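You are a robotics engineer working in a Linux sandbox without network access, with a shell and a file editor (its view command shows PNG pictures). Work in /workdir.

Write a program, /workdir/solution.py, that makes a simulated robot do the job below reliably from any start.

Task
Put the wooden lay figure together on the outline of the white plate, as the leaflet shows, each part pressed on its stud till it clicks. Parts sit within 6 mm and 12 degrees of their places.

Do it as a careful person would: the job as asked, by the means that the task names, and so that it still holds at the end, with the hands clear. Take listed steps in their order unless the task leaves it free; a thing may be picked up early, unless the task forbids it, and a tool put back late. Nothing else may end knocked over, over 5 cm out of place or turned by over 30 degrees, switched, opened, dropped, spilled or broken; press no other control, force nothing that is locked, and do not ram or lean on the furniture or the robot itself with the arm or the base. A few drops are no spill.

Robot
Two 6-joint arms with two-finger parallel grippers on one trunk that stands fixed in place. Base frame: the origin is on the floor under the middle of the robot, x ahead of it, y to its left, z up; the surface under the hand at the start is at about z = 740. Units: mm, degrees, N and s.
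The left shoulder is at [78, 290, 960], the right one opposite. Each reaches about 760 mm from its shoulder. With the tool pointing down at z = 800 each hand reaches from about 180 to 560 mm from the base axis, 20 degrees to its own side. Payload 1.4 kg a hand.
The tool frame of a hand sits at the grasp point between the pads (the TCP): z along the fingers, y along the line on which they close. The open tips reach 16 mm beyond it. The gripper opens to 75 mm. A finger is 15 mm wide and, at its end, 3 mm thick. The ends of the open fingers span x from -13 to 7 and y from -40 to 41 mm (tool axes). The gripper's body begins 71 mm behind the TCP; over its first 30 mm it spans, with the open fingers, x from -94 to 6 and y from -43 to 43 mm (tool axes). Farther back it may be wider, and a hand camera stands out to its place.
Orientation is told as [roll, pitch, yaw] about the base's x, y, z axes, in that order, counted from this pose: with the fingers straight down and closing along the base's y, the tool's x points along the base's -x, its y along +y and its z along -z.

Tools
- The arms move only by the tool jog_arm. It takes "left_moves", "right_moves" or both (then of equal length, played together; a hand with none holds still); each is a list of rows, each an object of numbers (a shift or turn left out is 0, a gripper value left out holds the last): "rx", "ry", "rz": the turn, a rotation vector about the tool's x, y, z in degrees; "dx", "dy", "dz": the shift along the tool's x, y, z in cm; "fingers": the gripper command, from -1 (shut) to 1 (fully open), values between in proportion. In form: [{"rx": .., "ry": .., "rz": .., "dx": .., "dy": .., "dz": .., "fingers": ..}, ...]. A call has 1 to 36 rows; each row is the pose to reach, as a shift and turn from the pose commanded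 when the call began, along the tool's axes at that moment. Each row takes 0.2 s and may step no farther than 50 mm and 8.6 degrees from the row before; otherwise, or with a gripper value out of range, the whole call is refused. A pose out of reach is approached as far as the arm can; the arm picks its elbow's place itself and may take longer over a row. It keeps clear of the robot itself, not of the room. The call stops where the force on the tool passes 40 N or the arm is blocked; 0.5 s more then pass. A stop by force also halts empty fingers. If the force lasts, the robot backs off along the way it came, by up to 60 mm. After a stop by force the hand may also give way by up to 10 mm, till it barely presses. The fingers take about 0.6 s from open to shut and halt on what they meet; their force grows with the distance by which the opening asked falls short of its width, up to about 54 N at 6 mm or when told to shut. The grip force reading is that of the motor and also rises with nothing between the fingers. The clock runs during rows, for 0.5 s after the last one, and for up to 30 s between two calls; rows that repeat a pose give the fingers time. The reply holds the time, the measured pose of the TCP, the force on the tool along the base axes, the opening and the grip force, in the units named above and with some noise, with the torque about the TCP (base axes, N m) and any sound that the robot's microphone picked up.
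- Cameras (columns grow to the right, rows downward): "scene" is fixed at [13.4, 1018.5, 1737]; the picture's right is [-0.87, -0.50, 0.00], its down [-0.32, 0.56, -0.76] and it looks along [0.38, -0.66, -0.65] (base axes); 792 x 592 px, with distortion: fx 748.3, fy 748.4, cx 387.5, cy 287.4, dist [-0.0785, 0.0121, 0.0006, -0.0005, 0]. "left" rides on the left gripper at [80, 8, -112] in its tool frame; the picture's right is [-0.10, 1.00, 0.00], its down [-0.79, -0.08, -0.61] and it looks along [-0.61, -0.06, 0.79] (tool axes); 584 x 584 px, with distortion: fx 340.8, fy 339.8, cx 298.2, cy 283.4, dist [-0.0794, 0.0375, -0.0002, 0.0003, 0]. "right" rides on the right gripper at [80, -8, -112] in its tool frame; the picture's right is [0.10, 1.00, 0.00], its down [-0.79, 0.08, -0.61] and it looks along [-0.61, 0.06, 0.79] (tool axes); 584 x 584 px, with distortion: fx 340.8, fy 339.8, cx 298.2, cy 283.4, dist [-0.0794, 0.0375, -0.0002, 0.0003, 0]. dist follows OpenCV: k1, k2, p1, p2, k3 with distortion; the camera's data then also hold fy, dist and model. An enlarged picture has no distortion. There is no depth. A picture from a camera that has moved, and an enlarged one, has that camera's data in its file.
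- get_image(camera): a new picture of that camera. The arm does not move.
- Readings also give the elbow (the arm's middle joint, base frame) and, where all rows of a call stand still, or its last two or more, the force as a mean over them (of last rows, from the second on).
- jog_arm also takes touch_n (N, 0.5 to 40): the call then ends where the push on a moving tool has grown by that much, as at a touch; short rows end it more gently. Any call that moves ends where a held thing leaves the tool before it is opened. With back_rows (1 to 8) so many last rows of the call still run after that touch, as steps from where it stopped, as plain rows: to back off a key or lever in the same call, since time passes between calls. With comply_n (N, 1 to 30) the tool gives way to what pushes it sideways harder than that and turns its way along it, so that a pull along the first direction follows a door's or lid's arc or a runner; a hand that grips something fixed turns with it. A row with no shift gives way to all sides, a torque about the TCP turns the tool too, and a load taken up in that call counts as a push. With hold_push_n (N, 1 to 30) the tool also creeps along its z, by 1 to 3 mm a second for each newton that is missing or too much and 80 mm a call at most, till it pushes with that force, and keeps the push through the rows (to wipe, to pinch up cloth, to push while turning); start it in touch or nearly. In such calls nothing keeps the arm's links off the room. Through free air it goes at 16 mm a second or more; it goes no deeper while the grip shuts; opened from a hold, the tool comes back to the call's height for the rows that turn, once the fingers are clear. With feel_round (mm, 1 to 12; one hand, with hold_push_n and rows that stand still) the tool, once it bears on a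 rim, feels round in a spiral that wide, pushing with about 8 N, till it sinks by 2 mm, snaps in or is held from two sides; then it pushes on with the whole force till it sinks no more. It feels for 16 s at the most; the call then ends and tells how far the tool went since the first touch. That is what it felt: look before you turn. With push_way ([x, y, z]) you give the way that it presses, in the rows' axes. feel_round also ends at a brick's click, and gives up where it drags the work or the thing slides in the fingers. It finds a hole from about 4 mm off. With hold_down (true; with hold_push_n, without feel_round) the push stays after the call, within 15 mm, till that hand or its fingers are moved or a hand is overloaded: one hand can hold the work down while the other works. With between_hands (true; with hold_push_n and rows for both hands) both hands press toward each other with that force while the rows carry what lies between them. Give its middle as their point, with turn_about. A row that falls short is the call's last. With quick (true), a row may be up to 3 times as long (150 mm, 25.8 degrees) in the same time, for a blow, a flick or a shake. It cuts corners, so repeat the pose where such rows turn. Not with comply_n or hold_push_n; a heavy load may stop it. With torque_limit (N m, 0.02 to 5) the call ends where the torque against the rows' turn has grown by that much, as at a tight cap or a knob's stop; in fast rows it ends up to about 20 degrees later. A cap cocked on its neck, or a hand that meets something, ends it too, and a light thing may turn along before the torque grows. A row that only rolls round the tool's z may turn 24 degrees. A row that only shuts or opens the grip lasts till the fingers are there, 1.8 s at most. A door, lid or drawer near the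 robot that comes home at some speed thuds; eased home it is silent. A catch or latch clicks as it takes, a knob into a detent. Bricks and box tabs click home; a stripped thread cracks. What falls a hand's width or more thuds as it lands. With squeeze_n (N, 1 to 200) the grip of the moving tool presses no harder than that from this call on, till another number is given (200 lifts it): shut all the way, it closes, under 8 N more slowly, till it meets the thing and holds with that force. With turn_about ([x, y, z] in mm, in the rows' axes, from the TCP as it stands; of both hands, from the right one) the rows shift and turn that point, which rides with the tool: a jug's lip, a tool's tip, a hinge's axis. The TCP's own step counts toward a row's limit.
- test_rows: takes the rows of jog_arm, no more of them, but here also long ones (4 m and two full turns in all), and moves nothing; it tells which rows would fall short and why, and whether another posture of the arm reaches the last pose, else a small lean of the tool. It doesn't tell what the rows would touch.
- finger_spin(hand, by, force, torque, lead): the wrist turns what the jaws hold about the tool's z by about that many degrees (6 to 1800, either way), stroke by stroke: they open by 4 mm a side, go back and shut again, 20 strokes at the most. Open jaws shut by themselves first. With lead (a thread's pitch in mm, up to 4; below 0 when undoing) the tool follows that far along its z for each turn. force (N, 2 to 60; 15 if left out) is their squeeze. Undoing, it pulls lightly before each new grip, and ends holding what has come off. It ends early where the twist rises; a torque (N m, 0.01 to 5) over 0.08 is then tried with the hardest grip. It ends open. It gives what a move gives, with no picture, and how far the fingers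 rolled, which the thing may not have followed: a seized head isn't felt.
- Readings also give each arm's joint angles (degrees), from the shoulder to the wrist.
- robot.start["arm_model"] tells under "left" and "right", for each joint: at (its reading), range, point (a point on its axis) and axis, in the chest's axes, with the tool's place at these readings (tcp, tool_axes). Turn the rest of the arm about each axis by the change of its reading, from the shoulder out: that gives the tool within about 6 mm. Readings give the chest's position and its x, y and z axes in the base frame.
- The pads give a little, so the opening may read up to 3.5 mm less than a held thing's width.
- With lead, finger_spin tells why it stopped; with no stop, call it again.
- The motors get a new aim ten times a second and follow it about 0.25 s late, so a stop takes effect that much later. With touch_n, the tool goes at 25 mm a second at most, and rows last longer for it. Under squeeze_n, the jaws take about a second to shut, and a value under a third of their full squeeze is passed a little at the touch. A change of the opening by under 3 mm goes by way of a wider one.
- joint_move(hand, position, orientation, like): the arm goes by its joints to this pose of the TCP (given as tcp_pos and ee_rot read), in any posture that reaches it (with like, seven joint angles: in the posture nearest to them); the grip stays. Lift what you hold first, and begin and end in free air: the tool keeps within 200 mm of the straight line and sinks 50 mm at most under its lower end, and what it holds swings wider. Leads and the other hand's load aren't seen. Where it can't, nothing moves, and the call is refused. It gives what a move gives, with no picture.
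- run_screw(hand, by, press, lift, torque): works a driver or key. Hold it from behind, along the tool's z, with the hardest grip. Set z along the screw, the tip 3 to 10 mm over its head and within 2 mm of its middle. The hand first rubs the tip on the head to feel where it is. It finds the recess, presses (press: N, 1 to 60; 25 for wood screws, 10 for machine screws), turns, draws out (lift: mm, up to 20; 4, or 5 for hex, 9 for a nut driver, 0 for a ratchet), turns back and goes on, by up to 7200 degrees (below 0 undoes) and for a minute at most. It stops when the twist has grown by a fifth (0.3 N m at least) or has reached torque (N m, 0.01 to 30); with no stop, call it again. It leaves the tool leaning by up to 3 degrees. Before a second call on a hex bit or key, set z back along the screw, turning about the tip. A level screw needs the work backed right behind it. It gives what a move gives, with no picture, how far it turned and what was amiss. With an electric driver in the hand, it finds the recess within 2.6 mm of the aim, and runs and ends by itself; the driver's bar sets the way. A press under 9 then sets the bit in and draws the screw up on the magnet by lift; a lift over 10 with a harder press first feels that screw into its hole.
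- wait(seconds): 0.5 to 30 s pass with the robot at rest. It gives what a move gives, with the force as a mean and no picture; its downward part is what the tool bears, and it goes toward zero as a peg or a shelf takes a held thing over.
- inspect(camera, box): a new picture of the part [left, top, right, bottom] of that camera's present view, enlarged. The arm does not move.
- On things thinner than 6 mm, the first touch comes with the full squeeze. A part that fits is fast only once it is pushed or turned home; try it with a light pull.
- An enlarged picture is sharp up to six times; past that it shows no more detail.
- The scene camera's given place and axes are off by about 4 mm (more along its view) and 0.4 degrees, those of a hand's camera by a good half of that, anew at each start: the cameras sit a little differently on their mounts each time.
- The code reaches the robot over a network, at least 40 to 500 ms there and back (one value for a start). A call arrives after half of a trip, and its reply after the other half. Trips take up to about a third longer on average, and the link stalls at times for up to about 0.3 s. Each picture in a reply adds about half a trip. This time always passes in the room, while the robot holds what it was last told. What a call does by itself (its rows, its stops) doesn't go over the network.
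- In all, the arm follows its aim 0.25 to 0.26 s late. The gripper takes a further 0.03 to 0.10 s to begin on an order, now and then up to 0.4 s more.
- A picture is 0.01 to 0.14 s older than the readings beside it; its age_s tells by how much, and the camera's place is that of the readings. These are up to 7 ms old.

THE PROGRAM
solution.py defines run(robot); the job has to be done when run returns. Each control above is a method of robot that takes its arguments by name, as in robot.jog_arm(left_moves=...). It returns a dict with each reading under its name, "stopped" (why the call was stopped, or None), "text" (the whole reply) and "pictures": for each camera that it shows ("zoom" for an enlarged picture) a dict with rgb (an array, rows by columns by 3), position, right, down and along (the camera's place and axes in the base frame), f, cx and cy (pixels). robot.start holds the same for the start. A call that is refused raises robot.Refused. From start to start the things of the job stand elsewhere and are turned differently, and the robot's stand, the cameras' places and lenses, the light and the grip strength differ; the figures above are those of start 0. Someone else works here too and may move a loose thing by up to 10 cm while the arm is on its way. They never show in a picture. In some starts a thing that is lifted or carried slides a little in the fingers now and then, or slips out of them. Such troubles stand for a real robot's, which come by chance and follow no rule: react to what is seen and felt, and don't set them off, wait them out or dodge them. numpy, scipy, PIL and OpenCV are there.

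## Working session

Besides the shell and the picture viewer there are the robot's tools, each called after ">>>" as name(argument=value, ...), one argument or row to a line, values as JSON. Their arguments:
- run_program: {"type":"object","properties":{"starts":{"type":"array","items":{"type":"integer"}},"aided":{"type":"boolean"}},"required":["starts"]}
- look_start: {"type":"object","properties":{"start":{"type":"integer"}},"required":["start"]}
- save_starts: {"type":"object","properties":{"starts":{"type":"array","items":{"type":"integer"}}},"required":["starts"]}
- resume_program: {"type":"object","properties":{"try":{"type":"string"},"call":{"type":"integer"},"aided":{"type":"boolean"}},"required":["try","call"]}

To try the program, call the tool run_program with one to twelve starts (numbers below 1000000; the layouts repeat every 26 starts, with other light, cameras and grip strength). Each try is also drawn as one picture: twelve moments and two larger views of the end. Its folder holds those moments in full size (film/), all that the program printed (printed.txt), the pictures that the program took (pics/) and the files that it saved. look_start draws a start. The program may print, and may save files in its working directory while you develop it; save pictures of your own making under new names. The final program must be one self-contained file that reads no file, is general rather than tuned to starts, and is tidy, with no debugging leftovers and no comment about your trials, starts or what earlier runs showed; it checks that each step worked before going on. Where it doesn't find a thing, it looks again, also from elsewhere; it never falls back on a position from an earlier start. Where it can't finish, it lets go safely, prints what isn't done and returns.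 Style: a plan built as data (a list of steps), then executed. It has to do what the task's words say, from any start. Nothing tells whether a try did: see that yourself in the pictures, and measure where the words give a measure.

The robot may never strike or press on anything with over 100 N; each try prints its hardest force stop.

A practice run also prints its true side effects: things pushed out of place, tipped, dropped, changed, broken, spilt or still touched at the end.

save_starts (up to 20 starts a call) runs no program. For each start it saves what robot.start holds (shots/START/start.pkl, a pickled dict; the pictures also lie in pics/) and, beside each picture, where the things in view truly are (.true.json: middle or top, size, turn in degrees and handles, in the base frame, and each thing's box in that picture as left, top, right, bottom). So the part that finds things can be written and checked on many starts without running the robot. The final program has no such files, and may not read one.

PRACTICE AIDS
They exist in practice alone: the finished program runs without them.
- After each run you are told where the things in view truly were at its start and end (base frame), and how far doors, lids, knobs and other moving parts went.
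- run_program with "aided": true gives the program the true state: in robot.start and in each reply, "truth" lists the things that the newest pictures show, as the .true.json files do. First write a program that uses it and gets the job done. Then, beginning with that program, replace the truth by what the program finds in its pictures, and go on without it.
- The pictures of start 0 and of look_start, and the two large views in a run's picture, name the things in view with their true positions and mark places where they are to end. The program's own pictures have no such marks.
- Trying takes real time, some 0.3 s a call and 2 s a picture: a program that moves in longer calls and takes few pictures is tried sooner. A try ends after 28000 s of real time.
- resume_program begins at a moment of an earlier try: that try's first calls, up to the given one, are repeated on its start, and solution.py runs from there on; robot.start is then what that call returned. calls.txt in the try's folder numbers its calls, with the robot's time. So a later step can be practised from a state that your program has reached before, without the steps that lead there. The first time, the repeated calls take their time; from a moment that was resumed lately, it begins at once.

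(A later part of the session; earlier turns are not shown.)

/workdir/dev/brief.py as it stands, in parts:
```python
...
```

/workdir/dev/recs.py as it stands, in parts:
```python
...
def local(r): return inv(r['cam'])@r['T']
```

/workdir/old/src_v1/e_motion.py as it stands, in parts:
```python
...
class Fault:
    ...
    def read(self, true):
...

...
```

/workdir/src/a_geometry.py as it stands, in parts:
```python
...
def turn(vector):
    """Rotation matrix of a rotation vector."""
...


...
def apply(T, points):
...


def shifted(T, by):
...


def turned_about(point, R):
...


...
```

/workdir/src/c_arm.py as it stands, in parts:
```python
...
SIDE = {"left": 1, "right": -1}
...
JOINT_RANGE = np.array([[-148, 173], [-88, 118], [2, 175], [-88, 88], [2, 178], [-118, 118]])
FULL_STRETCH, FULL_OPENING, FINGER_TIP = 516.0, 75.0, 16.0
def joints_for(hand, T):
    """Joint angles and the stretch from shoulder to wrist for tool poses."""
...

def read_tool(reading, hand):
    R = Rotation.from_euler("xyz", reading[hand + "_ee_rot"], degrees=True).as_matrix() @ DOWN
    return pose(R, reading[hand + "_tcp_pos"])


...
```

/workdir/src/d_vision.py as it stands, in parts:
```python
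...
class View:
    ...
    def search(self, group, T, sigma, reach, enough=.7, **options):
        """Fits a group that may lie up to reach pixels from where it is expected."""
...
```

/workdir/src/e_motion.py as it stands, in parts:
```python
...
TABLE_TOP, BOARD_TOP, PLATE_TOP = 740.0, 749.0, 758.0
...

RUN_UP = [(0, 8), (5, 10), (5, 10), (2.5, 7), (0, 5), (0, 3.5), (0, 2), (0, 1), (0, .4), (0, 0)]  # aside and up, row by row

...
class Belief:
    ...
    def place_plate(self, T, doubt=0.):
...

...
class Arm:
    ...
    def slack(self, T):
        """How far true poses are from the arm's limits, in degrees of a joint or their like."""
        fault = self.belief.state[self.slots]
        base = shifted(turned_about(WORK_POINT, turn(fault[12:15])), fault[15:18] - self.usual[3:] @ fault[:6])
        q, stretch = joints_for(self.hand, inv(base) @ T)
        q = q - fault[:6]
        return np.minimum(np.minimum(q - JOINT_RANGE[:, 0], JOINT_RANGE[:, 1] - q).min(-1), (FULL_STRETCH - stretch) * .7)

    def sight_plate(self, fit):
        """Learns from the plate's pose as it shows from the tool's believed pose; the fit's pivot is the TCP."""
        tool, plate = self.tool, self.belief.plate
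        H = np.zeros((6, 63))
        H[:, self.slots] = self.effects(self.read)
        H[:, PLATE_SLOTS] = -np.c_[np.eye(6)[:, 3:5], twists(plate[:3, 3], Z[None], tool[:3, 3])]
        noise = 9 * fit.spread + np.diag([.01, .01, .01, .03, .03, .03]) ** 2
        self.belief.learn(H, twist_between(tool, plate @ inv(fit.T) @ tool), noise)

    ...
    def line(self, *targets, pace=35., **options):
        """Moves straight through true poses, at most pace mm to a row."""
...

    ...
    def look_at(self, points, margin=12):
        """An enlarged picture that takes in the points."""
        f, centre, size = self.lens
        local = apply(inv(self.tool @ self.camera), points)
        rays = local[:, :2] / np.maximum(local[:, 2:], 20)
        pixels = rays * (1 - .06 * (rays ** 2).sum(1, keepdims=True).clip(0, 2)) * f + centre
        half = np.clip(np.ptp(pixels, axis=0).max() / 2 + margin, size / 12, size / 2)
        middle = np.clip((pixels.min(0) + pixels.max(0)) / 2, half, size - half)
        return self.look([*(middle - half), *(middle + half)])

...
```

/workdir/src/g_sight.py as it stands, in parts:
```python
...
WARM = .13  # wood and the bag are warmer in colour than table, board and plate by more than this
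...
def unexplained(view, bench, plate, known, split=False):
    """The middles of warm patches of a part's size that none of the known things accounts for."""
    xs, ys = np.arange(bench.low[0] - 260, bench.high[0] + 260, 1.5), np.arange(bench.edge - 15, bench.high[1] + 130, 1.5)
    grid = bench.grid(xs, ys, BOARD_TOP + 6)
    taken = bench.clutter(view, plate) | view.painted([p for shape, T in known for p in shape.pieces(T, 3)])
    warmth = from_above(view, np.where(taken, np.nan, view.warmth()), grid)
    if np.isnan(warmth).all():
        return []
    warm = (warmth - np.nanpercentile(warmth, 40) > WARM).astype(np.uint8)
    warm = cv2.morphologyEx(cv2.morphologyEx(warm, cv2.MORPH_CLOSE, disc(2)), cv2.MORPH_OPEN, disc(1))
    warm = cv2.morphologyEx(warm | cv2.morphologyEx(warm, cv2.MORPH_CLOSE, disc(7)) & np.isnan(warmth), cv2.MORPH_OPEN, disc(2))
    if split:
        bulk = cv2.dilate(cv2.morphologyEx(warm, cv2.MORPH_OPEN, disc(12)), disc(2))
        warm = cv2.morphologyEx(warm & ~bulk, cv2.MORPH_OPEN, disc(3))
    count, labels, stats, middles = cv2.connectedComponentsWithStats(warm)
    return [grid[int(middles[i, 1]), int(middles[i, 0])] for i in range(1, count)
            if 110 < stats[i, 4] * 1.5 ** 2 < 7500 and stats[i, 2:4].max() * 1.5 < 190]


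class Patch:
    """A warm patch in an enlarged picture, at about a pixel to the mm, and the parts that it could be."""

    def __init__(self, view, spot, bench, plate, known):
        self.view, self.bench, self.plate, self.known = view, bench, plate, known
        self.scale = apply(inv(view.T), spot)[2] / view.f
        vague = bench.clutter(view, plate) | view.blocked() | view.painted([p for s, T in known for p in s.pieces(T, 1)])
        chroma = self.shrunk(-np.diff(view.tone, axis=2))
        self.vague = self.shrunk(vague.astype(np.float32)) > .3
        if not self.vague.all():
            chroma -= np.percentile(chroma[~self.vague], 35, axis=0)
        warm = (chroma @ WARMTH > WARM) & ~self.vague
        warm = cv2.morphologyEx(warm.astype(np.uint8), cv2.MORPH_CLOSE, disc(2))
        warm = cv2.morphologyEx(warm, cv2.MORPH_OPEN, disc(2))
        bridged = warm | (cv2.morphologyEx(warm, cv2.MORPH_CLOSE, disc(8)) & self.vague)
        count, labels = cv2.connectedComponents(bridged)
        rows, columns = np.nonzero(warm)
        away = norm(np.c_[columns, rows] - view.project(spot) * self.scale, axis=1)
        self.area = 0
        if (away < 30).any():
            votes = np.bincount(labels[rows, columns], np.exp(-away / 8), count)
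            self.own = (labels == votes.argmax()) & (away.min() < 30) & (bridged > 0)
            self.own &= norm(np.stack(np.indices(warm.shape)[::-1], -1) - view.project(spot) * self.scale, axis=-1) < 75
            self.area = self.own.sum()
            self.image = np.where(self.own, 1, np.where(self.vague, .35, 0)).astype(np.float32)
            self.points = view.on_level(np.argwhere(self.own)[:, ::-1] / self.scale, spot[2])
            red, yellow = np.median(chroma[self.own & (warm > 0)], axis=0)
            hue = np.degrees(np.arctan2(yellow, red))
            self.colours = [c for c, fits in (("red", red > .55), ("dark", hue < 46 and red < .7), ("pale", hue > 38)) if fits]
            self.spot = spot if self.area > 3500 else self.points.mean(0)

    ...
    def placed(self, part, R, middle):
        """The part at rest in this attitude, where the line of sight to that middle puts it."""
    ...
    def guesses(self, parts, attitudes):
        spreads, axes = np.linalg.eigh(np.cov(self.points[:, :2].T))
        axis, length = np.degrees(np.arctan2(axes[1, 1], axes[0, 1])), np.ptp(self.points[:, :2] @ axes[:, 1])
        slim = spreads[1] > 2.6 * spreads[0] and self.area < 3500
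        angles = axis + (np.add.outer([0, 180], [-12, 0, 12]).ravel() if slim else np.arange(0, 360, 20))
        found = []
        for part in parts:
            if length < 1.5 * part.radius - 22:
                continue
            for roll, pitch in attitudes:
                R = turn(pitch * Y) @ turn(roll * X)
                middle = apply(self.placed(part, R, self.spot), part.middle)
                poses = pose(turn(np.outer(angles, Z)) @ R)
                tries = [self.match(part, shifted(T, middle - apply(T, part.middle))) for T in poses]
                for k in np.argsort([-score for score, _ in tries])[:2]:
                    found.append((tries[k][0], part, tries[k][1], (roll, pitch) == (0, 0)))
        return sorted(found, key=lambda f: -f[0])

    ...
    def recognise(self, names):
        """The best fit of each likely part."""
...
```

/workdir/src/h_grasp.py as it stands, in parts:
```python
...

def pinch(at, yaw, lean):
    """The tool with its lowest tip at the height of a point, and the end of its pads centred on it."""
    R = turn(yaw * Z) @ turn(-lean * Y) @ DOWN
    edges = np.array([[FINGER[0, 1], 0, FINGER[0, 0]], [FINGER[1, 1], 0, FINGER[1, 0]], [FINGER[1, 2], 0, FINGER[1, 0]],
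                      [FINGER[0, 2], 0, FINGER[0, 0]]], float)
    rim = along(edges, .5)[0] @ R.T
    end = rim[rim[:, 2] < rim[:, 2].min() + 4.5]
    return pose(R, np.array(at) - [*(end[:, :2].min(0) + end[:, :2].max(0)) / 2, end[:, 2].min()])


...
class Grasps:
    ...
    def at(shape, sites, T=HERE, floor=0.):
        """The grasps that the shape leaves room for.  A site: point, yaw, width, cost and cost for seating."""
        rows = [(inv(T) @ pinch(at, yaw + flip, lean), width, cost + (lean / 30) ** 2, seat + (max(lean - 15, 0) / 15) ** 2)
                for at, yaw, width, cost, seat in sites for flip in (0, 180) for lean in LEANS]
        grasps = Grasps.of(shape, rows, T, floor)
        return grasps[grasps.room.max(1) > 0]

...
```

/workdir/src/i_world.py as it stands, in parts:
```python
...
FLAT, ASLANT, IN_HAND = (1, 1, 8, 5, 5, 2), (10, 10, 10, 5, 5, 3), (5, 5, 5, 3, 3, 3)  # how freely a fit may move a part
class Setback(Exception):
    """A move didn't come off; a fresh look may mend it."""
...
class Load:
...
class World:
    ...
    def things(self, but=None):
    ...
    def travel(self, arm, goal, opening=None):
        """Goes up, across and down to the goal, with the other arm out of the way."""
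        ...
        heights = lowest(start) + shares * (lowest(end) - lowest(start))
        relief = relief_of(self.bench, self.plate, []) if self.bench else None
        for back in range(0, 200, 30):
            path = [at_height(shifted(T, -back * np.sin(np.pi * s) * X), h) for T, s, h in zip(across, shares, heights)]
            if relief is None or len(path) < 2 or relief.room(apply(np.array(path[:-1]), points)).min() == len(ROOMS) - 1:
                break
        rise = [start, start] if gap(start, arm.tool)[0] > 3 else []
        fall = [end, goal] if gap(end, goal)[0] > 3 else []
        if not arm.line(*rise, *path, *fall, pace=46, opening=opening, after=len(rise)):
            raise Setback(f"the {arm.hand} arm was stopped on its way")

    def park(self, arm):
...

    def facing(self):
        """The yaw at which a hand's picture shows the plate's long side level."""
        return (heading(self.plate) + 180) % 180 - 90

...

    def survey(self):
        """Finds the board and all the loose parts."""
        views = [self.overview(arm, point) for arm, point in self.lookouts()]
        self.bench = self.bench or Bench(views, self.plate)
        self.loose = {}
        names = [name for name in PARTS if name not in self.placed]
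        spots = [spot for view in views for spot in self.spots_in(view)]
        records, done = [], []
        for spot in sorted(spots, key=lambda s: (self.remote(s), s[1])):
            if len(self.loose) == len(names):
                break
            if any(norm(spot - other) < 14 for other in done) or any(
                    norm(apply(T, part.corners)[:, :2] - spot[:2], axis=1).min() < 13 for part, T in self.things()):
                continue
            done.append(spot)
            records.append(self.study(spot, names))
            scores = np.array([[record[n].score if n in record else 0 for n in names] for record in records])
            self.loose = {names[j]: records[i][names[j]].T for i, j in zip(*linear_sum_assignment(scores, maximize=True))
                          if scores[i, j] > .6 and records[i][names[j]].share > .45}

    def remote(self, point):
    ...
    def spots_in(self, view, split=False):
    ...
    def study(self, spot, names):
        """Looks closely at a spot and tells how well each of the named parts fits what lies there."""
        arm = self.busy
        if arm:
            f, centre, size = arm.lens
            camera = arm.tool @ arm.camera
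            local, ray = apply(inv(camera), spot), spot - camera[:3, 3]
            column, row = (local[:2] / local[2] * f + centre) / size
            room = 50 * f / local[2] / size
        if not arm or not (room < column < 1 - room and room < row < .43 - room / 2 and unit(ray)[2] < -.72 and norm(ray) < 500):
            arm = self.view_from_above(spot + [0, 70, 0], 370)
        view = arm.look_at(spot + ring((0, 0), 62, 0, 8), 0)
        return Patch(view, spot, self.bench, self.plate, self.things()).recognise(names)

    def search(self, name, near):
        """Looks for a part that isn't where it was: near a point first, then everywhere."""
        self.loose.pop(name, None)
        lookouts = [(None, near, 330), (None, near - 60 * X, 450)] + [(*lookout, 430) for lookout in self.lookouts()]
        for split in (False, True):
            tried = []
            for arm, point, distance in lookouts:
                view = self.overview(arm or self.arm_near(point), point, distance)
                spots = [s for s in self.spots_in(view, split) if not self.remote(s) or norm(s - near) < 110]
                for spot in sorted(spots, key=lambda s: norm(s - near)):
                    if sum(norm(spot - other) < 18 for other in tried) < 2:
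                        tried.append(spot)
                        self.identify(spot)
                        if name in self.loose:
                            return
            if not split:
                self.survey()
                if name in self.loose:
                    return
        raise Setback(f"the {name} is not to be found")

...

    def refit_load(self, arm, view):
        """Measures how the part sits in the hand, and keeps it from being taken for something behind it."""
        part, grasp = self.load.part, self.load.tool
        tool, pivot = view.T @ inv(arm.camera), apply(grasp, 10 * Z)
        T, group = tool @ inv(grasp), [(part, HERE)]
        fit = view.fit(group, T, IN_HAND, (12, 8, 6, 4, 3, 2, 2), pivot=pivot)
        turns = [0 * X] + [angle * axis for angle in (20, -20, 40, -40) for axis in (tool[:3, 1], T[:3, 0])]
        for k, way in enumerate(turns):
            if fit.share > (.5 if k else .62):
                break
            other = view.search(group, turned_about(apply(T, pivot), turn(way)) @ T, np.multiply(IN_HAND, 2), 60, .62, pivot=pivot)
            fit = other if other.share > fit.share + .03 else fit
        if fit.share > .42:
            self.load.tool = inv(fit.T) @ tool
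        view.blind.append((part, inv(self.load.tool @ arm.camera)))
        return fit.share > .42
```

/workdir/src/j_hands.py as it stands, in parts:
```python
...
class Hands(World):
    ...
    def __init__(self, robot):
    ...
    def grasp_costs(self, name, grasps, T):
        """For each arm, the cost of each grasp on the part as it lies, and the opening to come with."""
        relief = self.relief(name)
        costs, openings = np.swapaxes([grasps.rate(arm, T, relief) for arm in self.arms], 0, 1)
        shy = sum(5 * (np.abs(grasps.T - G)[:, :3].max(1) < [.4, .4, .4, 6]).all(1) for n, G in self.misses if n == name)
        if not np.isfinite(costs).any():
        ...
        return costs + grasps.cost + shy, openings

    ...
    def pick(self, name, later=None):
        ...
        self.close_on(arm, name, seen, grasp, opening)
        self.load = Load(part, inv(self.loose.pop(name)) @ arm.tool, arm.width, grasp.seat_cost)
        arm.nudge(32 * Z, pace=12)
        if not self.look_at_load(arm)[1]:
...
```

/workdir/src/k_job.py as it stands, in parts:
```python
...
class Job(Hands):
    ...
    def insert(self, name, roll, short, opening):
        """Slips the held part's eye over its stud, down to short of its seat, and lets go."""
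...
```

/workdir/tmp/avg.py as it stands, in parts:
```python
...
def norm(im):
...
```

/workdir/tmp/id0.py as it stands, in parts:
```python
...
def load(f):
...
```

```bash
cd /workdir; python dev/brief.py runs/025_start8 runs/025_start11 | cut -c1-420
```

```text
== runs/025_start8

0 look_round  s0: 
64 clear_the_way  s1: pick*R pick*R pick*R pick*L pick*R pick*L 
151 pull_plate  s1: 
164 pelvis s1: pick*R pickR <snap@206> ins 
210 waist s0: pick*R pickL ins <snap@255> p(waist) 
257 chest s0: pick*L pickL ins <snap+pop@300> p(chest) <snap+pop@313> p(waist) p(pelvis) <snap@339> p(chest) 
346 neck s0: pickL ins <snap@376> p(neck) 
378 head s1: pickL <snap@405> ins 
408 dark thigh s0: pickR ins <snap@441> p(dark thigh) 
443 pale thigh s1: pickL <snap@484> ins 
487 dark shin s0: pickR ins <snap@521> p(dark shin) 
523 pale shin s1: pickR <snap@542> ins 
546 dark foot s0: pickR ins <snap@578> p(dark foot) 
580 pale foot s0: pick*L pickR ins <snap@629> p(pale foot) 
631 dark upper arm s0: pickL ins <snap@657> p(dark upper arm) 
659 pale upper arm s1: pickL <snap+pop@684> <pop@686> ins p(pale upper arm) <snap@708> p(chest) <snap@715> <pop@716> p(waist) p(pelvis) p(dark upper arm) p(pale foot) p(dark foot) p(pale shin) p(dark shin) p(pale thigh) p(dark thigh) p(head) p(neck) p(pale upper arm) <snap@861> p(chest) 
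870 dark forearm s0: pick*R pickL ins <snap@915> p(dark forearm) 
917 pale forearm s1: pickL <snap@941> ins 
945 dark hand s0: pickR ins <snap@974> <pop@980> p(dark hand) p(dark forearm) p(dark upper arm) p(chest) <snap@1027> p(waist) 
1036 pale hand s1: pickL <snap@1056> <pop@1058> ins p(pale hand) p(pale forearm) p(pale upper arm) <snap+pop@1104> p(chest) <snap+pop@1117> p(waist) p(pelvis) p(dark hand) p(dark forearm) p(dark upper arm) p(pale foot) p(dark foot) p(pale shin) p(dark shin) p(pale thigh) p(dark thigh) p(head) p(neck) p(pale hand) p(pale forearm) p(pale upper arm) <snap@1319> p(chest) 
1328 red bag s0: pickR ins <snap@1377> p(red bag) 
1379 go_over_figure  s1: p(pelvis) <pop@1407> p(waist) p(waist) p(pelvis) p(red bag) p(pale hand) <pop@1473> p(dark hand) p(pale forearm) p(dark forearm) p(pale upper arm) p(dark upper arm) p(pale foot) p(dark foot) p(pale shin) p(dark shin) p(pale thigh) p(dark thigh) p(head) p(neck) <snap@1629> p(chest) <snap+pop@1637> p(waist) p(pelvis) <snap@1663> p(chest) p(neck) p(head) p(dark thigh) p(pale thigh) p(dark shin) 
2130 push_plate_back  s0: 
2140 withdraw  s0:
== runs/025_start11

0 look_round  s1: 
68 clear_the_way  s1: pick*R pick*L pick*R pick*L pick*L pick*R SEARCH pale shin [400. 192. 761.] pick*R 
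162 pull_plate  s0: 
175 pelvis s0: pickR ins <snap@206> p(pelvis) 
208 waist s0: pick*R pickL ins <snap@250> p(waist) 
252 chest s0: pick*L pickL <snap@288> ins 
290 neck s0: pickL ins <snap@316> p(neck) 
318 head s1: pickL <snap@336> ins 
339 dark thigh s1: pickR SEARCH dark thigh [ 484. -564.  749.] <stopped@347> SETBACK the right arm was stopped on its way SEARCH dark thigh [462. -11. 758.] pickR ins <snap@391> p(dark thigh) 
393 pale thigh s1: pickL <snap@415> ins 
419 dark shin s1: pickR <snap@443> ins 
446 pale shin s1: pickR ins <snap@478> p(pale shin) 
480 dark foot s1: pickR <snap@501> ins 
504 pale foot s0: pickL SEARCH pale foot [401.  41. 766.] pickR ins <snap@609> p(pale foot) 
611 dark upper arm s1: pickL <snap+pop@637> ins p(dark upper arm) <snap+pop@661> p(chest) <snap+pop@674> p(waist) p(pelvis) p(pale foot) p(dark foot) p(pale shin) p(dark shin) p(pale thigh) p(dark thigh) p(head) p(neck) p(dark upper arm) <snap+pop@812> p(chest) <snap@824> p(waist) 
833 pale upper arm s1: pickL <snap+pop@853> ins p(pale upper arm) p(chest) <snap@890> p(waist) 
899 dark forearm s1: pickR ins <snap@944> p(dark forearm) 
946 pale forearm s1: pickL <snap@961> ins 
965 dark hand s0: pickR ins <snap@999> p(dark hand) 
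1001 pale hand s1: pickL ins <snap@1028> p(pale hand) 
1030 red bag s1: pickR <pop@1059> <snap@1060> ins p(red bag) p(pale hand) p(pale forearm) p(pale upper arm) p(chest) <snap@1128> p(waist) 
1137 go_over_figure  s0: p(pelvis) <pop@1167> p(waist) p(waist) p(pelvis) p(red bag) p(pale hand) <pop@1229> p(dark hand) p(pale forearm) p(dark forearm) p(pale upper arm) p(dark upper arm) p(pale foot) p(dark foot) p(pale shin) p(dark shin) p(pale thigh) p(dark thigh) p(head) p(neck) <snap@1390> p(chest) <snap@1397> p(waist) <pop@1410> p(chest) p(chest) <snap@1428> p(waist) p(neck) p(head) p(dark thigh) p(pale thigh
2838 push_plate_back  s0: 
2850 withdraw  s0:
```

```bash
cd /workdir; python - <<'E'
import cv2,numpy as np
ims=[cv2.resize(cv2.imread('runs/025_start11/pics/%d_zoom.png'%n),(400,400),interpolation=cv2.INTER_AREA) for n in (511,513,517,520,523,525)]
cv2.imwrite('tmp/m.png',np.vstack([np.hstack(ims[:3]),np.hstack(ims[3:])]))
E
```

```text
(no output)
```

View /workdir/tmp/m.png

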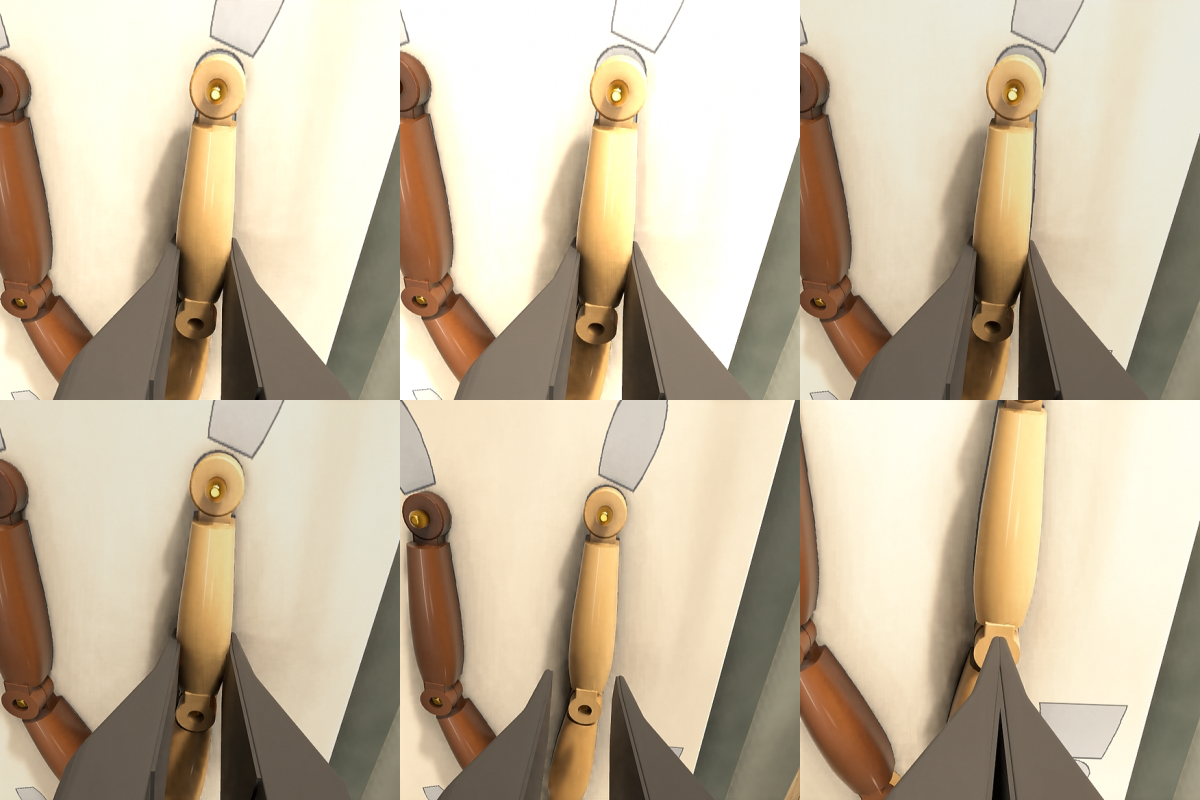

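```bash
cd /workdir; sed -n 512,530p runs/025_start11/calls.txt | cut -c1-150; ls runs/025_start11/pics | grep png | sed -n 190,215p | tr '\n' ' '; ls runs/025_start11/dbg | grep -E "^05[12]"
```

```text
512 806.4 s inspect
513 811.7 s jog_arm
514 811.9 s inspect
515 814.1 s jog_arm
516 815.5 s jog_arm
517 817.0 s jog_arm
518 817.2 s inspect
519 820.4 s jog_arm
520 820.6 s inspect
521 821.0 s inspect
522 821.3 s inspect
523 824.0 s jog_arm
524 824.2 s inspect
525 824.6 s inspect
526 826.5 s jog_arm
527 826.8 s inspect
528 828.8 s jog_arm
529 829.0 s inspect
530 829.5 s inspect
1629_zoom.png 1638_zoom.png 1640_zoom.png 1650_zoom.png 1652_zoom.png 1657_zoom.png 1659_zoom.png 165_zoom.png 1669_zoom.png 1671_zoom.png 1682_zoom.png 1684_zoom.png 1695_zoom.png 1698_zoom.png 169_zoom.png 1709_zoom.png 1711_zoom.png 1715_zoom.png 1717_zoom.png 1728_zoom.png 172_zoom.png 1730_zoom.png 1739_zoom.png 173_zoom.png 1741_zoom.png 174_zoom.png 0512_load_pale_foot.jpg
0514_load_pale_foot.jpg
0518_refit_pale_foot.jpg
```

```bash
cd /workdir; python - <<'E'
import cv2,numpy as np,glob,json,re
fs=sorted(glob.glob('runs/025_start11/pics/*_zoom.png'),key=lambda f:int(re.search(r'/(\d+)_zoom',f)[1]))
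calls=[int(l.split()[0]) for l in open('runs/025_start11/calls.txt') if 'inspect' in l]
print(len(fs),len(calls))
m=dict(zip(calls,fs))
ims=[cv2.resize(cv2.imread(m[n]),(400,400),interpolation=cv2.INTER_AREA) for n in (512,514,518,522,527,575)]
print([m[n] for n in (512,514,518,522,527,575)])
cv2.imwrite('tmp/m.png',np.vstack([np.hstack(ims[:3]),np.hstack(ims[3:])]))
E
```

```text
683 683
['runs/025_start11/pics/562_zoom.png', 'runs/025_start11/pics/565_zoom.png', 'runs/025_start11/pics/569_zoom.png', 'runs/025_start11/pics/573_zoom.png', 'runs/025_start11/pics/578_zoom.png', 'runs/025_start11/pics/627_zoom.png']
```

View /workdir/tmp/m.png

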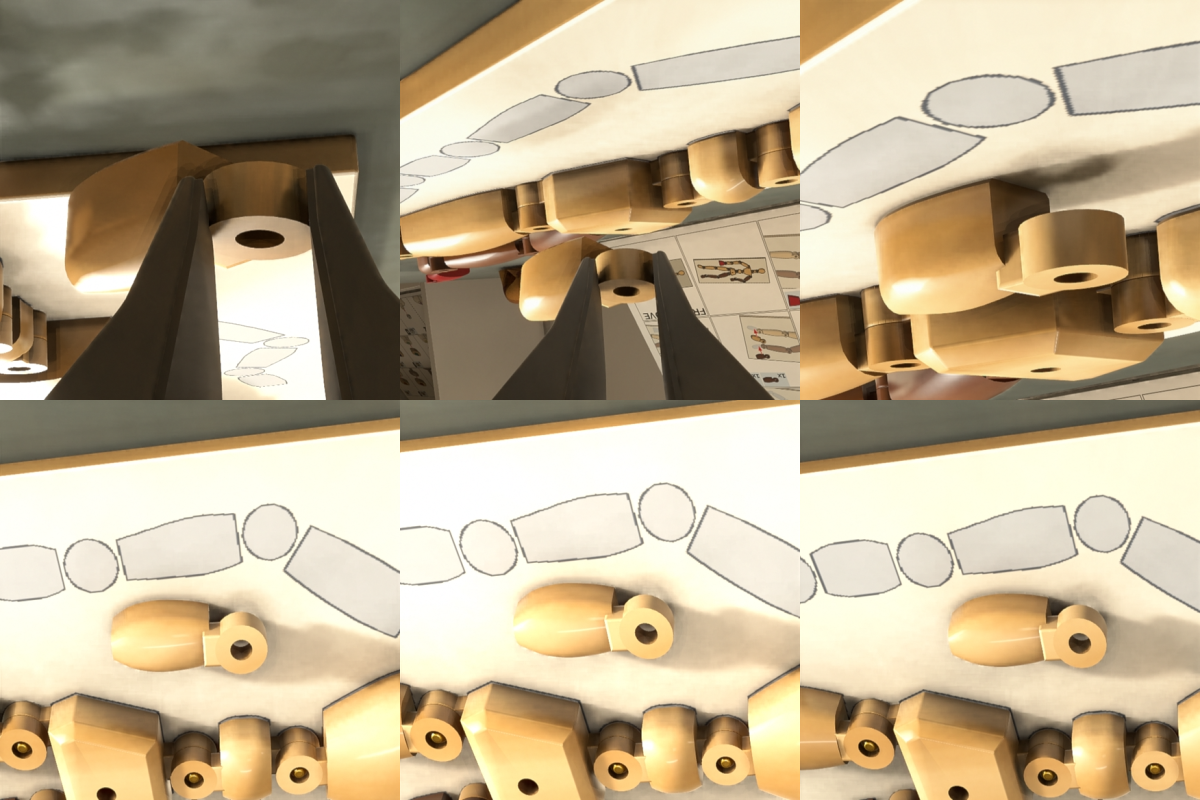

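```bash
cd /workdir; grep -h "stopped" runs/025_start*/log.txt | cut -c1-260 | sort | uniq | head -8; python -c "
import cv2,json;print(cv2.imread('runs/025_start11/pics/562_zoom.png').shape); print(open('runs/025_start11/pics/562_zoom.json').read()[:500])"; df -h /workdir | tail -1; du -sh runs; du -sh runs/025_start11/*; nproc; free -g | head -2
```

```text
   !! call 347 t 540.1 ['stopped in row 2 (right hand): the held thing left the tool; the commanded pose is now the measured one']
   !! call 507 t 803.9 ['stopped in row 7 (left hand): the force on the tool passed its limit at 42 N (the readings are from after the stop); the commanded pose is now the measured one']
   !! call 511 t 809.1 ['stopped in row 2 (left hand): the force on the tool passed its limit at 45 N (the readings are from after the stop); the commanded pose is now the measured one']
   !! call 514 t 813.8 ['stopped in row 4 (left hand): the force on the tool passed its limit at 41 N (the readings are from after the stop); the commanded pose is now the measured one']
   !! call 524 t 829.3 ['stopped in row 8 (left hand): the force on the tool passed its limit at 41 N (the readings are from after the stop); the commanded pose is now the measured one']
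   !! call 528 t 834.1 ['stopped in row 2 (left hand): the force on the tool passed its limit at 48 N (the readings are from after the stop); the commanded pose is now the measured one']
   !! call 530 t 837.7 ['stopped in row 11 (left hand): the force on the tool passed its limit at 40 N (the readings are from after the stop); the commanded pose is now the measured one']
   !! call 531 t 842.1 ['stopped in row 19 (left hand): the force on the tool passed its limit at 41 N (the readings are from after the stop); the commanded pose is now the measured one']
(584, 584, 3)
{"position": [564.5, 437.2, 833.8], "right": [0.9905, -0.1043, 0.0902], "down": [-0.1083, -0.1837, 0.977], "along": [-0.0853, -0.9775, -0.1932], "f": 1608.6, "cx": 393.5, "cy": 495.2, "age_s": 0.133}
/dev/vda        252G  3.9G   78G   5% /
2.1G	runs
60K	runs/025_start11/calls.txt
924K	runs/025_start11/ck
44M	runs/025_start11/dbg
3.0M	runs/025_start11/film
1.3M	runs/025_start11/film.png
87M	runs/025_start11/fits.pkl
116K	runs/025_start11/log.txt
267M	runs/025_start11/pics
4.0K	runs/025_start11/printed.txt
4.0K	runs/025_start11/solution.py
2
               total        used        free      shared  buff/cache   available
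Mem:               3           0           3           0           0           3
```

```bash
cd /workdir; cp -r src tmp/src_025; python - <<'E'
import re
def sub(path,old,new,count=1):
    s=open(path).read(); assert s.count(old)>=1,(path,old); assert count==0 or s.count(old)==count,(path,old,s.count(old)); open(path,'w').write(s.replace(old,new))

# ---- motion
sub('src/e_motion.py','''        q, stretch = joints_for(self.hand, inv(base) @ T)
        q = q - fault[:6]
        return np.minimum(np.minimum(q - JOINT_RANGE[:, 0], JOINT_RANGE[:, 1] - q).min(-1), (FULL_STRETCH - stretch) * .7)
''','''        T = inv(base) @ T
        q, stretch = joints_for(self.hand, T)
        joints = np.minimum(q - fault[:6] - JOINT_RANGE[:, 0], JOINT_RANGE[:, 1] - q + fault[:6]).min(-1)
        return np.min([joints, .7 * (FULL_STRETCH - stretch), .5 * off_trunk(self.hand, T)], axis=0)
''')
sub('src/c_arm.py','''def read_tool(reading, hand):''','''def off_trunk(hand, T):
    """How far the camera and the wrist keep from the robot's own trunk and shoulder, for tool poses."""
    camera, wrist = apply(T, [92, 0, -120]), apply(T, [-41, 0, -60])
    return np.min([(camera[..., ::2] - [172, 877]).max(-1), (wrist[..., ::2] - [229, 916]).max(-1),
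                   norm(camera[..., :2] - [60, 300 * SIDE[hand]], axis=-1) - 61], axis=0)


def read_tool(reading, hand):''')
sub('src/e_motion.py','''        half = np.clip(np.ptp(pixels, axis=0).max() / 2 + margin, size / 12, size / 2)
''','''        least = max(size / 12, size / 2 * f / max(local[:, 2].mean(), 100) / FINEST)
        half = np.clip(np.ptp(pixels, axis=0).max() / 2 + margin, least, size / 2)
''')
sub('src/e_motion.py','''RUN_UP = [''','''FINEST = 4.5  # pixels to the mm that a picture is enlarged to at most
RUN_UP = [''')

# ---- grasps
sub('src/h_grasp.py','(max(lean - 15, 0) / 15) ** 2','(max(lean - 15, 0) / 9) ** 2')
sub('src/h_grasp.py','''def pinch(at, yaw, lean):
    """The tool with its lowest tip at the height of a point, and the end of its pads centred on it."""''','''def pinch(at, yaw, lean, depth=4.5):
    """The tool with its lowest tip at the height of a point, and so many mm of the end of its pads centred on it."""''')
sub('src/h_grasp.py','rim[:, 2].min() + 4.5]','rim[:, 2].min() + depth]')

# ---- sight
sub('src/g_sight.py','def __init__(self, view, spot, bench, plate, known):','def __init__(self, view, spot, bench, plate, known, least=WARM):')
sub('src/g_sight.py','warm = (chroma @ WARMTH > WARM) & ~self.vague','warm = (chroma @ WARMTH > least) & ~self.vague')

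# ---- world
sub('src/i_world.py','''        if not arm.line(*rise, *path, *fall, pace=46, opening=opening, after=len(rise)):
            raise Setback(f"the {arm.hand} arm was stopped on its way")
''','''        if arm.line(*rise, *path, *fall, pace=46, opening=opening, after=len(rise)):
            return
        if self.load or "left the tool" not in arm.reply["text"]:
            raise Setback(f"the {arm.hand} arm was stopped on its way")
        self.travel(arm, goal, opening)
''')
s=open('src/i_world.py').read()
a=s.index('    def sight_plate('); b=s.index('    def facing(')
s=s[:a]+'''    def sight_plate(self, arm, view, reach, doubt=0., bare_first=False):
        """Learns from where plate and figure, or else the bare plate, show in the view, up to reach mm from where they should."""
        plate, bare = self.plate, [(PLATE, HERE)]
        ways = [(bare + [(PARTS[name], T) for name, T in self.placed.items()], [(PARTS[name], T) for name, T in self.loose.items()])]
        if self.placed:
            ways.insert(0 if bare_first else 1, (bare, self.things()))
        sigma, pixels = (4, 4, 4, 12, 12, 12), reach * view.f / max(view.T[2, 3] - PLATE_TOP, 80)
        for group, others in ways:
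            options = dict(pivot=apply(inv(plate), arm.tool[:3, 3]), others=others)
            fits = [view.fit(group, plate, sigma, (12, 8, 6, 4, 3, 2), **options)] if reach <= 8 else []
            if not fits or fits[0].share < .68:
                fits.append(view.search(group, plate, sigma, np.clip(pixels, 24, 130), **options))
            fit = max(fits, key=lambda f: f.share)
            if fit.share > .55 and fit.seen > 120:
                self.belief.place_plate(plate, doubt)
                arm.sight_plate(fit)
                view.T = arm.tool @ arm.camera
                return True
        return False

'''+s[b:]
a=s.index('    def refit_load(')
s=s[:a]+'''    def refit_load(self, arm, view):
        """Measures how the part sits in the hand, and keeps it from being taken for something behind it."""
        part, grasp = self.load.part, self.load.tool
        tool, pivot = view.T @ inv(arm.camera), apply(grasp, 10 * Z)
        T, group = tool @ inv(grasp), [(part, HERE)]

        def fitted(start, coarse=()):
            return view.fit(group, start, IN_HAND, (*coarse, 4, 3, 2, 2), pivot=pivot)

        def better(fit, other):
            return other if other.share > fit.share + .04 else fit

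        fit = better(fitted(T), fitted(T, (12, 8, 6, 4)))
        turns = [0 * X] + [angle * axis for angle in (12, -12, 25, -25, 42, -42) for axis in (tool[:3, 1], T[:3, 0])]
        for k, way in enumerate(turns):
            if fit.share > (.58 if k else .66):
                break
            start = turned_about(apply(T, pivot), turn(way)) @ T
            fit = better(fit, fitted(view.search(group, start, np.multiply(IN_HAND, 2), 40, .66, pivot=pivot).T))
        if fit.share > .5:
            self.load.tool = inv(fit.T) @ tool
        view.blind.append((part, inv(self.load.tool @ arm.camera)))
        return fit.share > .5
'''
open('src/i_world.py','w').write(s)
sub('src/i_world.py','''        return Patch(view, spot, self.bench, self.plate, self.things()).recognise(names)
''','''        found = []
        for least in (WARM, 2 * WARM):  # the second leaves out the warm glow that wood casts on the plate
            found.append(Patch(view, spot, self.bench, self.plate, self.things(), least).recognise(names))
            if any(fit.share > .6 and fit.score > .7 for fit in found[-1].values()):
                break
        return max(found, key=lambda fits: max((fit.score for fit in fits.values()), default=0))
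''')
sub('src/i_world.py','''    def survey(self):
        """Finds the board and all the loose parts."""''','''    def survey(self, afar=False):
        """Finds the board and all the loose parts; with afar, also where they aren't likely to lie."""''')
sub('src/i_world.py','spots = [spot for view in views for spot in self.spots_in(view)]','spots = [spot for view in views for spot in self.spots_in(view) if afar or not self.remote(spot)]')
sub('src/i_world.py','''            if not split:
                self.survey()
''','''            if split:
                self.survey(afar=True)
''')

# ---- hands
sub('src/j_hands.py','shy = sum(5 * (','shy = sum(12 * (')
sub('src/j_hands.py','''        self.load = Load(part, inv(self.loose.pop(name)) @ arm.tool, arm.width, grasp.seat_cost)
''','''        tool = inv(self.loose.pop(name)) @ arm.tool
        aside = (apply(grasp.T, FINGER_TIP * Z) - apply(tool, FINGER_TIP * Z)) @ tool[:3, 1]  # the fingers centre the part
        self.load = Load(part, shifted(tool, aside * tool[:3, 1]), arm.width, grasp.seat_cost)
''')
E
grep -n "remote" src/*.py; sed -n '/def search/,/def identify/p' src/i_world.py | head -30; grep -n "study" runs/025_start1/log.txt | cut -c1-170 | head -60
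```

```text
src/i_world.py:167:        spots = [spot for view in views for spot in self.spots_in(view) if afar or not self.remote(spot)]
src/i_world.py:169:        for spot in sorted(spots, key=lambda s: (self.remote(s), s[1])):
src/i_world.py:181:    def remote(self, point):
src/i_world.py:214:                spots = [s for s in self.spots_in(view, split) if not self.remote(s) or norm(s - near) < 110]
    def search(self, name, near):
        """Looks for a part that isn't where it was: near a point first, then everywhere."""
        self.loose.pop(name, None)
        lookouts = [(None, near, 330), (None, near - 60 * X, 450)] + [(*lookout, 430) for lookout in self.lookouts()]
        for split in (False, True):
            tried = []
            for arm, point, distance in lookouts:
                view = self.overview(arm or self.arm_near(point), point, distance)
                spots = [s for s in self.spots_in(view, split) if not self.remote(s) or norm(s - near) < 110]
                for spot in sorted(spots, key=lambda s: norm(s - near)):
                    if sum(norm(spot - other) < 18 for other in tried) < 2:
                        tried.append(spot)
                        self.identify(spot)
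                        if name in self.loose:
                            return
            if split:
                self.survey(afar=True)
                if name in self.loose:
                    return
        raise Setback(f"the {name} is not to be found")

    def identify(self, spot):
14:[37   70]    study [ 406. -522.  755.] [('wooden waist', 0.81, 0.88, 0)]
15:[39   73]    study [ 325. -519.  755.] [('dark upper arm', 0.78, 0.83, 0), ('dark forearm', 0.39, 0.62, 8)]
16:[41   76]    study [ 609. -519.  755.] [('red bag', 0.65, 0.8, 1)]
17:[42   78]    study [ 570. -445.  755.] [('dark shin', 0.72, 0.84, 0), ('dark upper arm', 0.49, 0.66, 1)]
18:[44   82]    study [ 366. -414.  755.] [('dark forearm', 0.82, 0.88, 0), ('dark foot', 0.64, 0.71, 0)]
19:[45   85]    study [ 459. -406.  755.] [('wooden pelvis', 0.71, 0.83, 0), ('wooden chest', 0.23, 0.47, 24)]
20:[47   90]    study [ 265. -375.  755.] [('dark hand', 0.93, 0.93, 179), ('dark foot', 0.49, 0.7, 176)]
21:[48   92]    study [ 355. -260.  755.] [('dark thigh', 0.8, 0.88, 0), ('dark shin', 0.56, 0.69, 0)]
22:[50   97]    study [ 374. -140.  755.] [('dark foot', 0.84, 0.89, 0), ('dark hand', 0.6, 0.75, 1)]
23:[52  101]    study [257. -91. 755.] [('pale shin', 0.8, 0.8, 154), ('pale thigh', 0.42, 0.58, 107)]
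24:[53  102]    study [355.  52. 755.] [('pale hand', 0.87, 0.92, 0), ('pale forearm', 0.47, 0.69, 2)]
25:[54  104]    study [276. 114. 755.] [('wooden neck', 0.47, 0.62, 91), ('pale foot', 0.32, 0.51, 56)]
26:[57  112]    study [392. 193. 755.] [('pale forearm', 0.9, 0.93, 0), ('pale foot', 0.74, 0.77, 0)]
27:[58  114]    study [485. 260. 755.] [('pale upper arm', 0.9, 0.93, 0), ('pale shin', 0.54, 0.65, 1)]
28:[60  117]    study [595. 269. 755.] [('wooden chest', 0.77, 0.87, 0)]
29:[62  120]    study [373. 286. 755.] [('wooden head', 0.92, 0.94, 0)]
30:[64  123]    study [292. 291. 755.] [('wooden neck', 0.79, 0.84, 23), ('pale foot', 0.63, 0.7, 18)]
31:[66  127]    study [464. 389. 755.] [('pale thigh', 0.85, 0.9, 0), ('pale shin', 0.54, 0.67, 0)]
32:[69  136]    study [ 753. -635.  755.] [('wooden chest', 0.22, 0.38, 88), ('wooden pelvis', 0.24, 0.34, 150)]
33:[71  142]    study [ 749. -593.  755.] []
34:[73  147]    study [ 747. -563.  755.] [('wooden pelvis', 0.31, 0.37, 139), ('wooden chest', 0.22, 0.31, 91)]
35:[75  154]    study [ 755. -269.  755.] [('wooden neck', 0.27, 0.37, 134), ('dark hand', 0.31, 0.36, 143)]
36:[77  158]    study [ 758. -247.  755.] [('wooden neck', 0.3, 0.42, 25), ('pale hand', 0.28, 0.4, 20)]
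37:[79  161]    study [ 755. -226.  755.] [('wooden neck', 0.4, 0.42, 142), ('pale foot', 0.23, 0.29, 121)]
38:[81  166]    study [ 758. -191.  755.] [('dark hand', 0.36, 0.5, 24), ('wooden neck', 0.32, 0.47, 1)]
39:[83  172]    study [ 759. -157.  755.] [('dark hand', 0.34, 0.49, 22), ('wooden waist', 0.35, 0.49, 13)]
40:[85  178]    study [ 758. -137.  755.] [('pale hand', 0.35, 0.5, 23), ('pale foot', 0.31, 0.49, 20)]
41:[87  181]    study [ 755. -115.  755.] []
42:[89  184]    study [759. -98. 755.] [('wooden waist', 0.33, 0.42, 39), ('pale forearm', 0.31, 0.42, 148)]
43:[91  189]    study [743. -74. 755.] [('pale foot', 0.5, 0.46, 33), ('wooden head', 0.41, 0.46, 37)]
44:[94  200]    study [755. -65. 755.] []
45:[96  202]    study [750. -46. 755.] []
46:[98  205]    study [754. -31. 755.] []
47:[100  208]    study [726. -16. 755.] [('pale foot', 0.32, 0.44, 18), ('wooden neck', 0.29, 0.43, 19)]
48:[102  213]    study [727.  74. 755.] [('pale foot', 0.35, 0.49, 25), ('wooden neck', 0.33, 0.47, 23)]
49:[104  218]    study [741.  79. 755.] [('pale foot', 0.42, 0.48, 22), ('wooden neck', 0.3, 0.45, 22)]
50:[106  221]    study [738. 101. 755.] [('wooden neck', 0.32, 0.45, 130), ('pale foot', 0.31, 0.43, 23)]
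51:[108  227]    study [722. 292. 755.] [('wooden pelvis', 0.22, 0.31, 88), ('wooden chest', 0.14, 0.29, 90)]
52:[110  234]    study [699. 530. 755.] [('wooden pelvis', 0.24, 0.37, 92), ('wooden chest', 0.16, 0.34, 84)]
57:[123  264]    study [274. 117. 755.] [('pale foot', 0.86, 0.88, 91), ('wooden neck', 0.52, 0.65, 91)]
```

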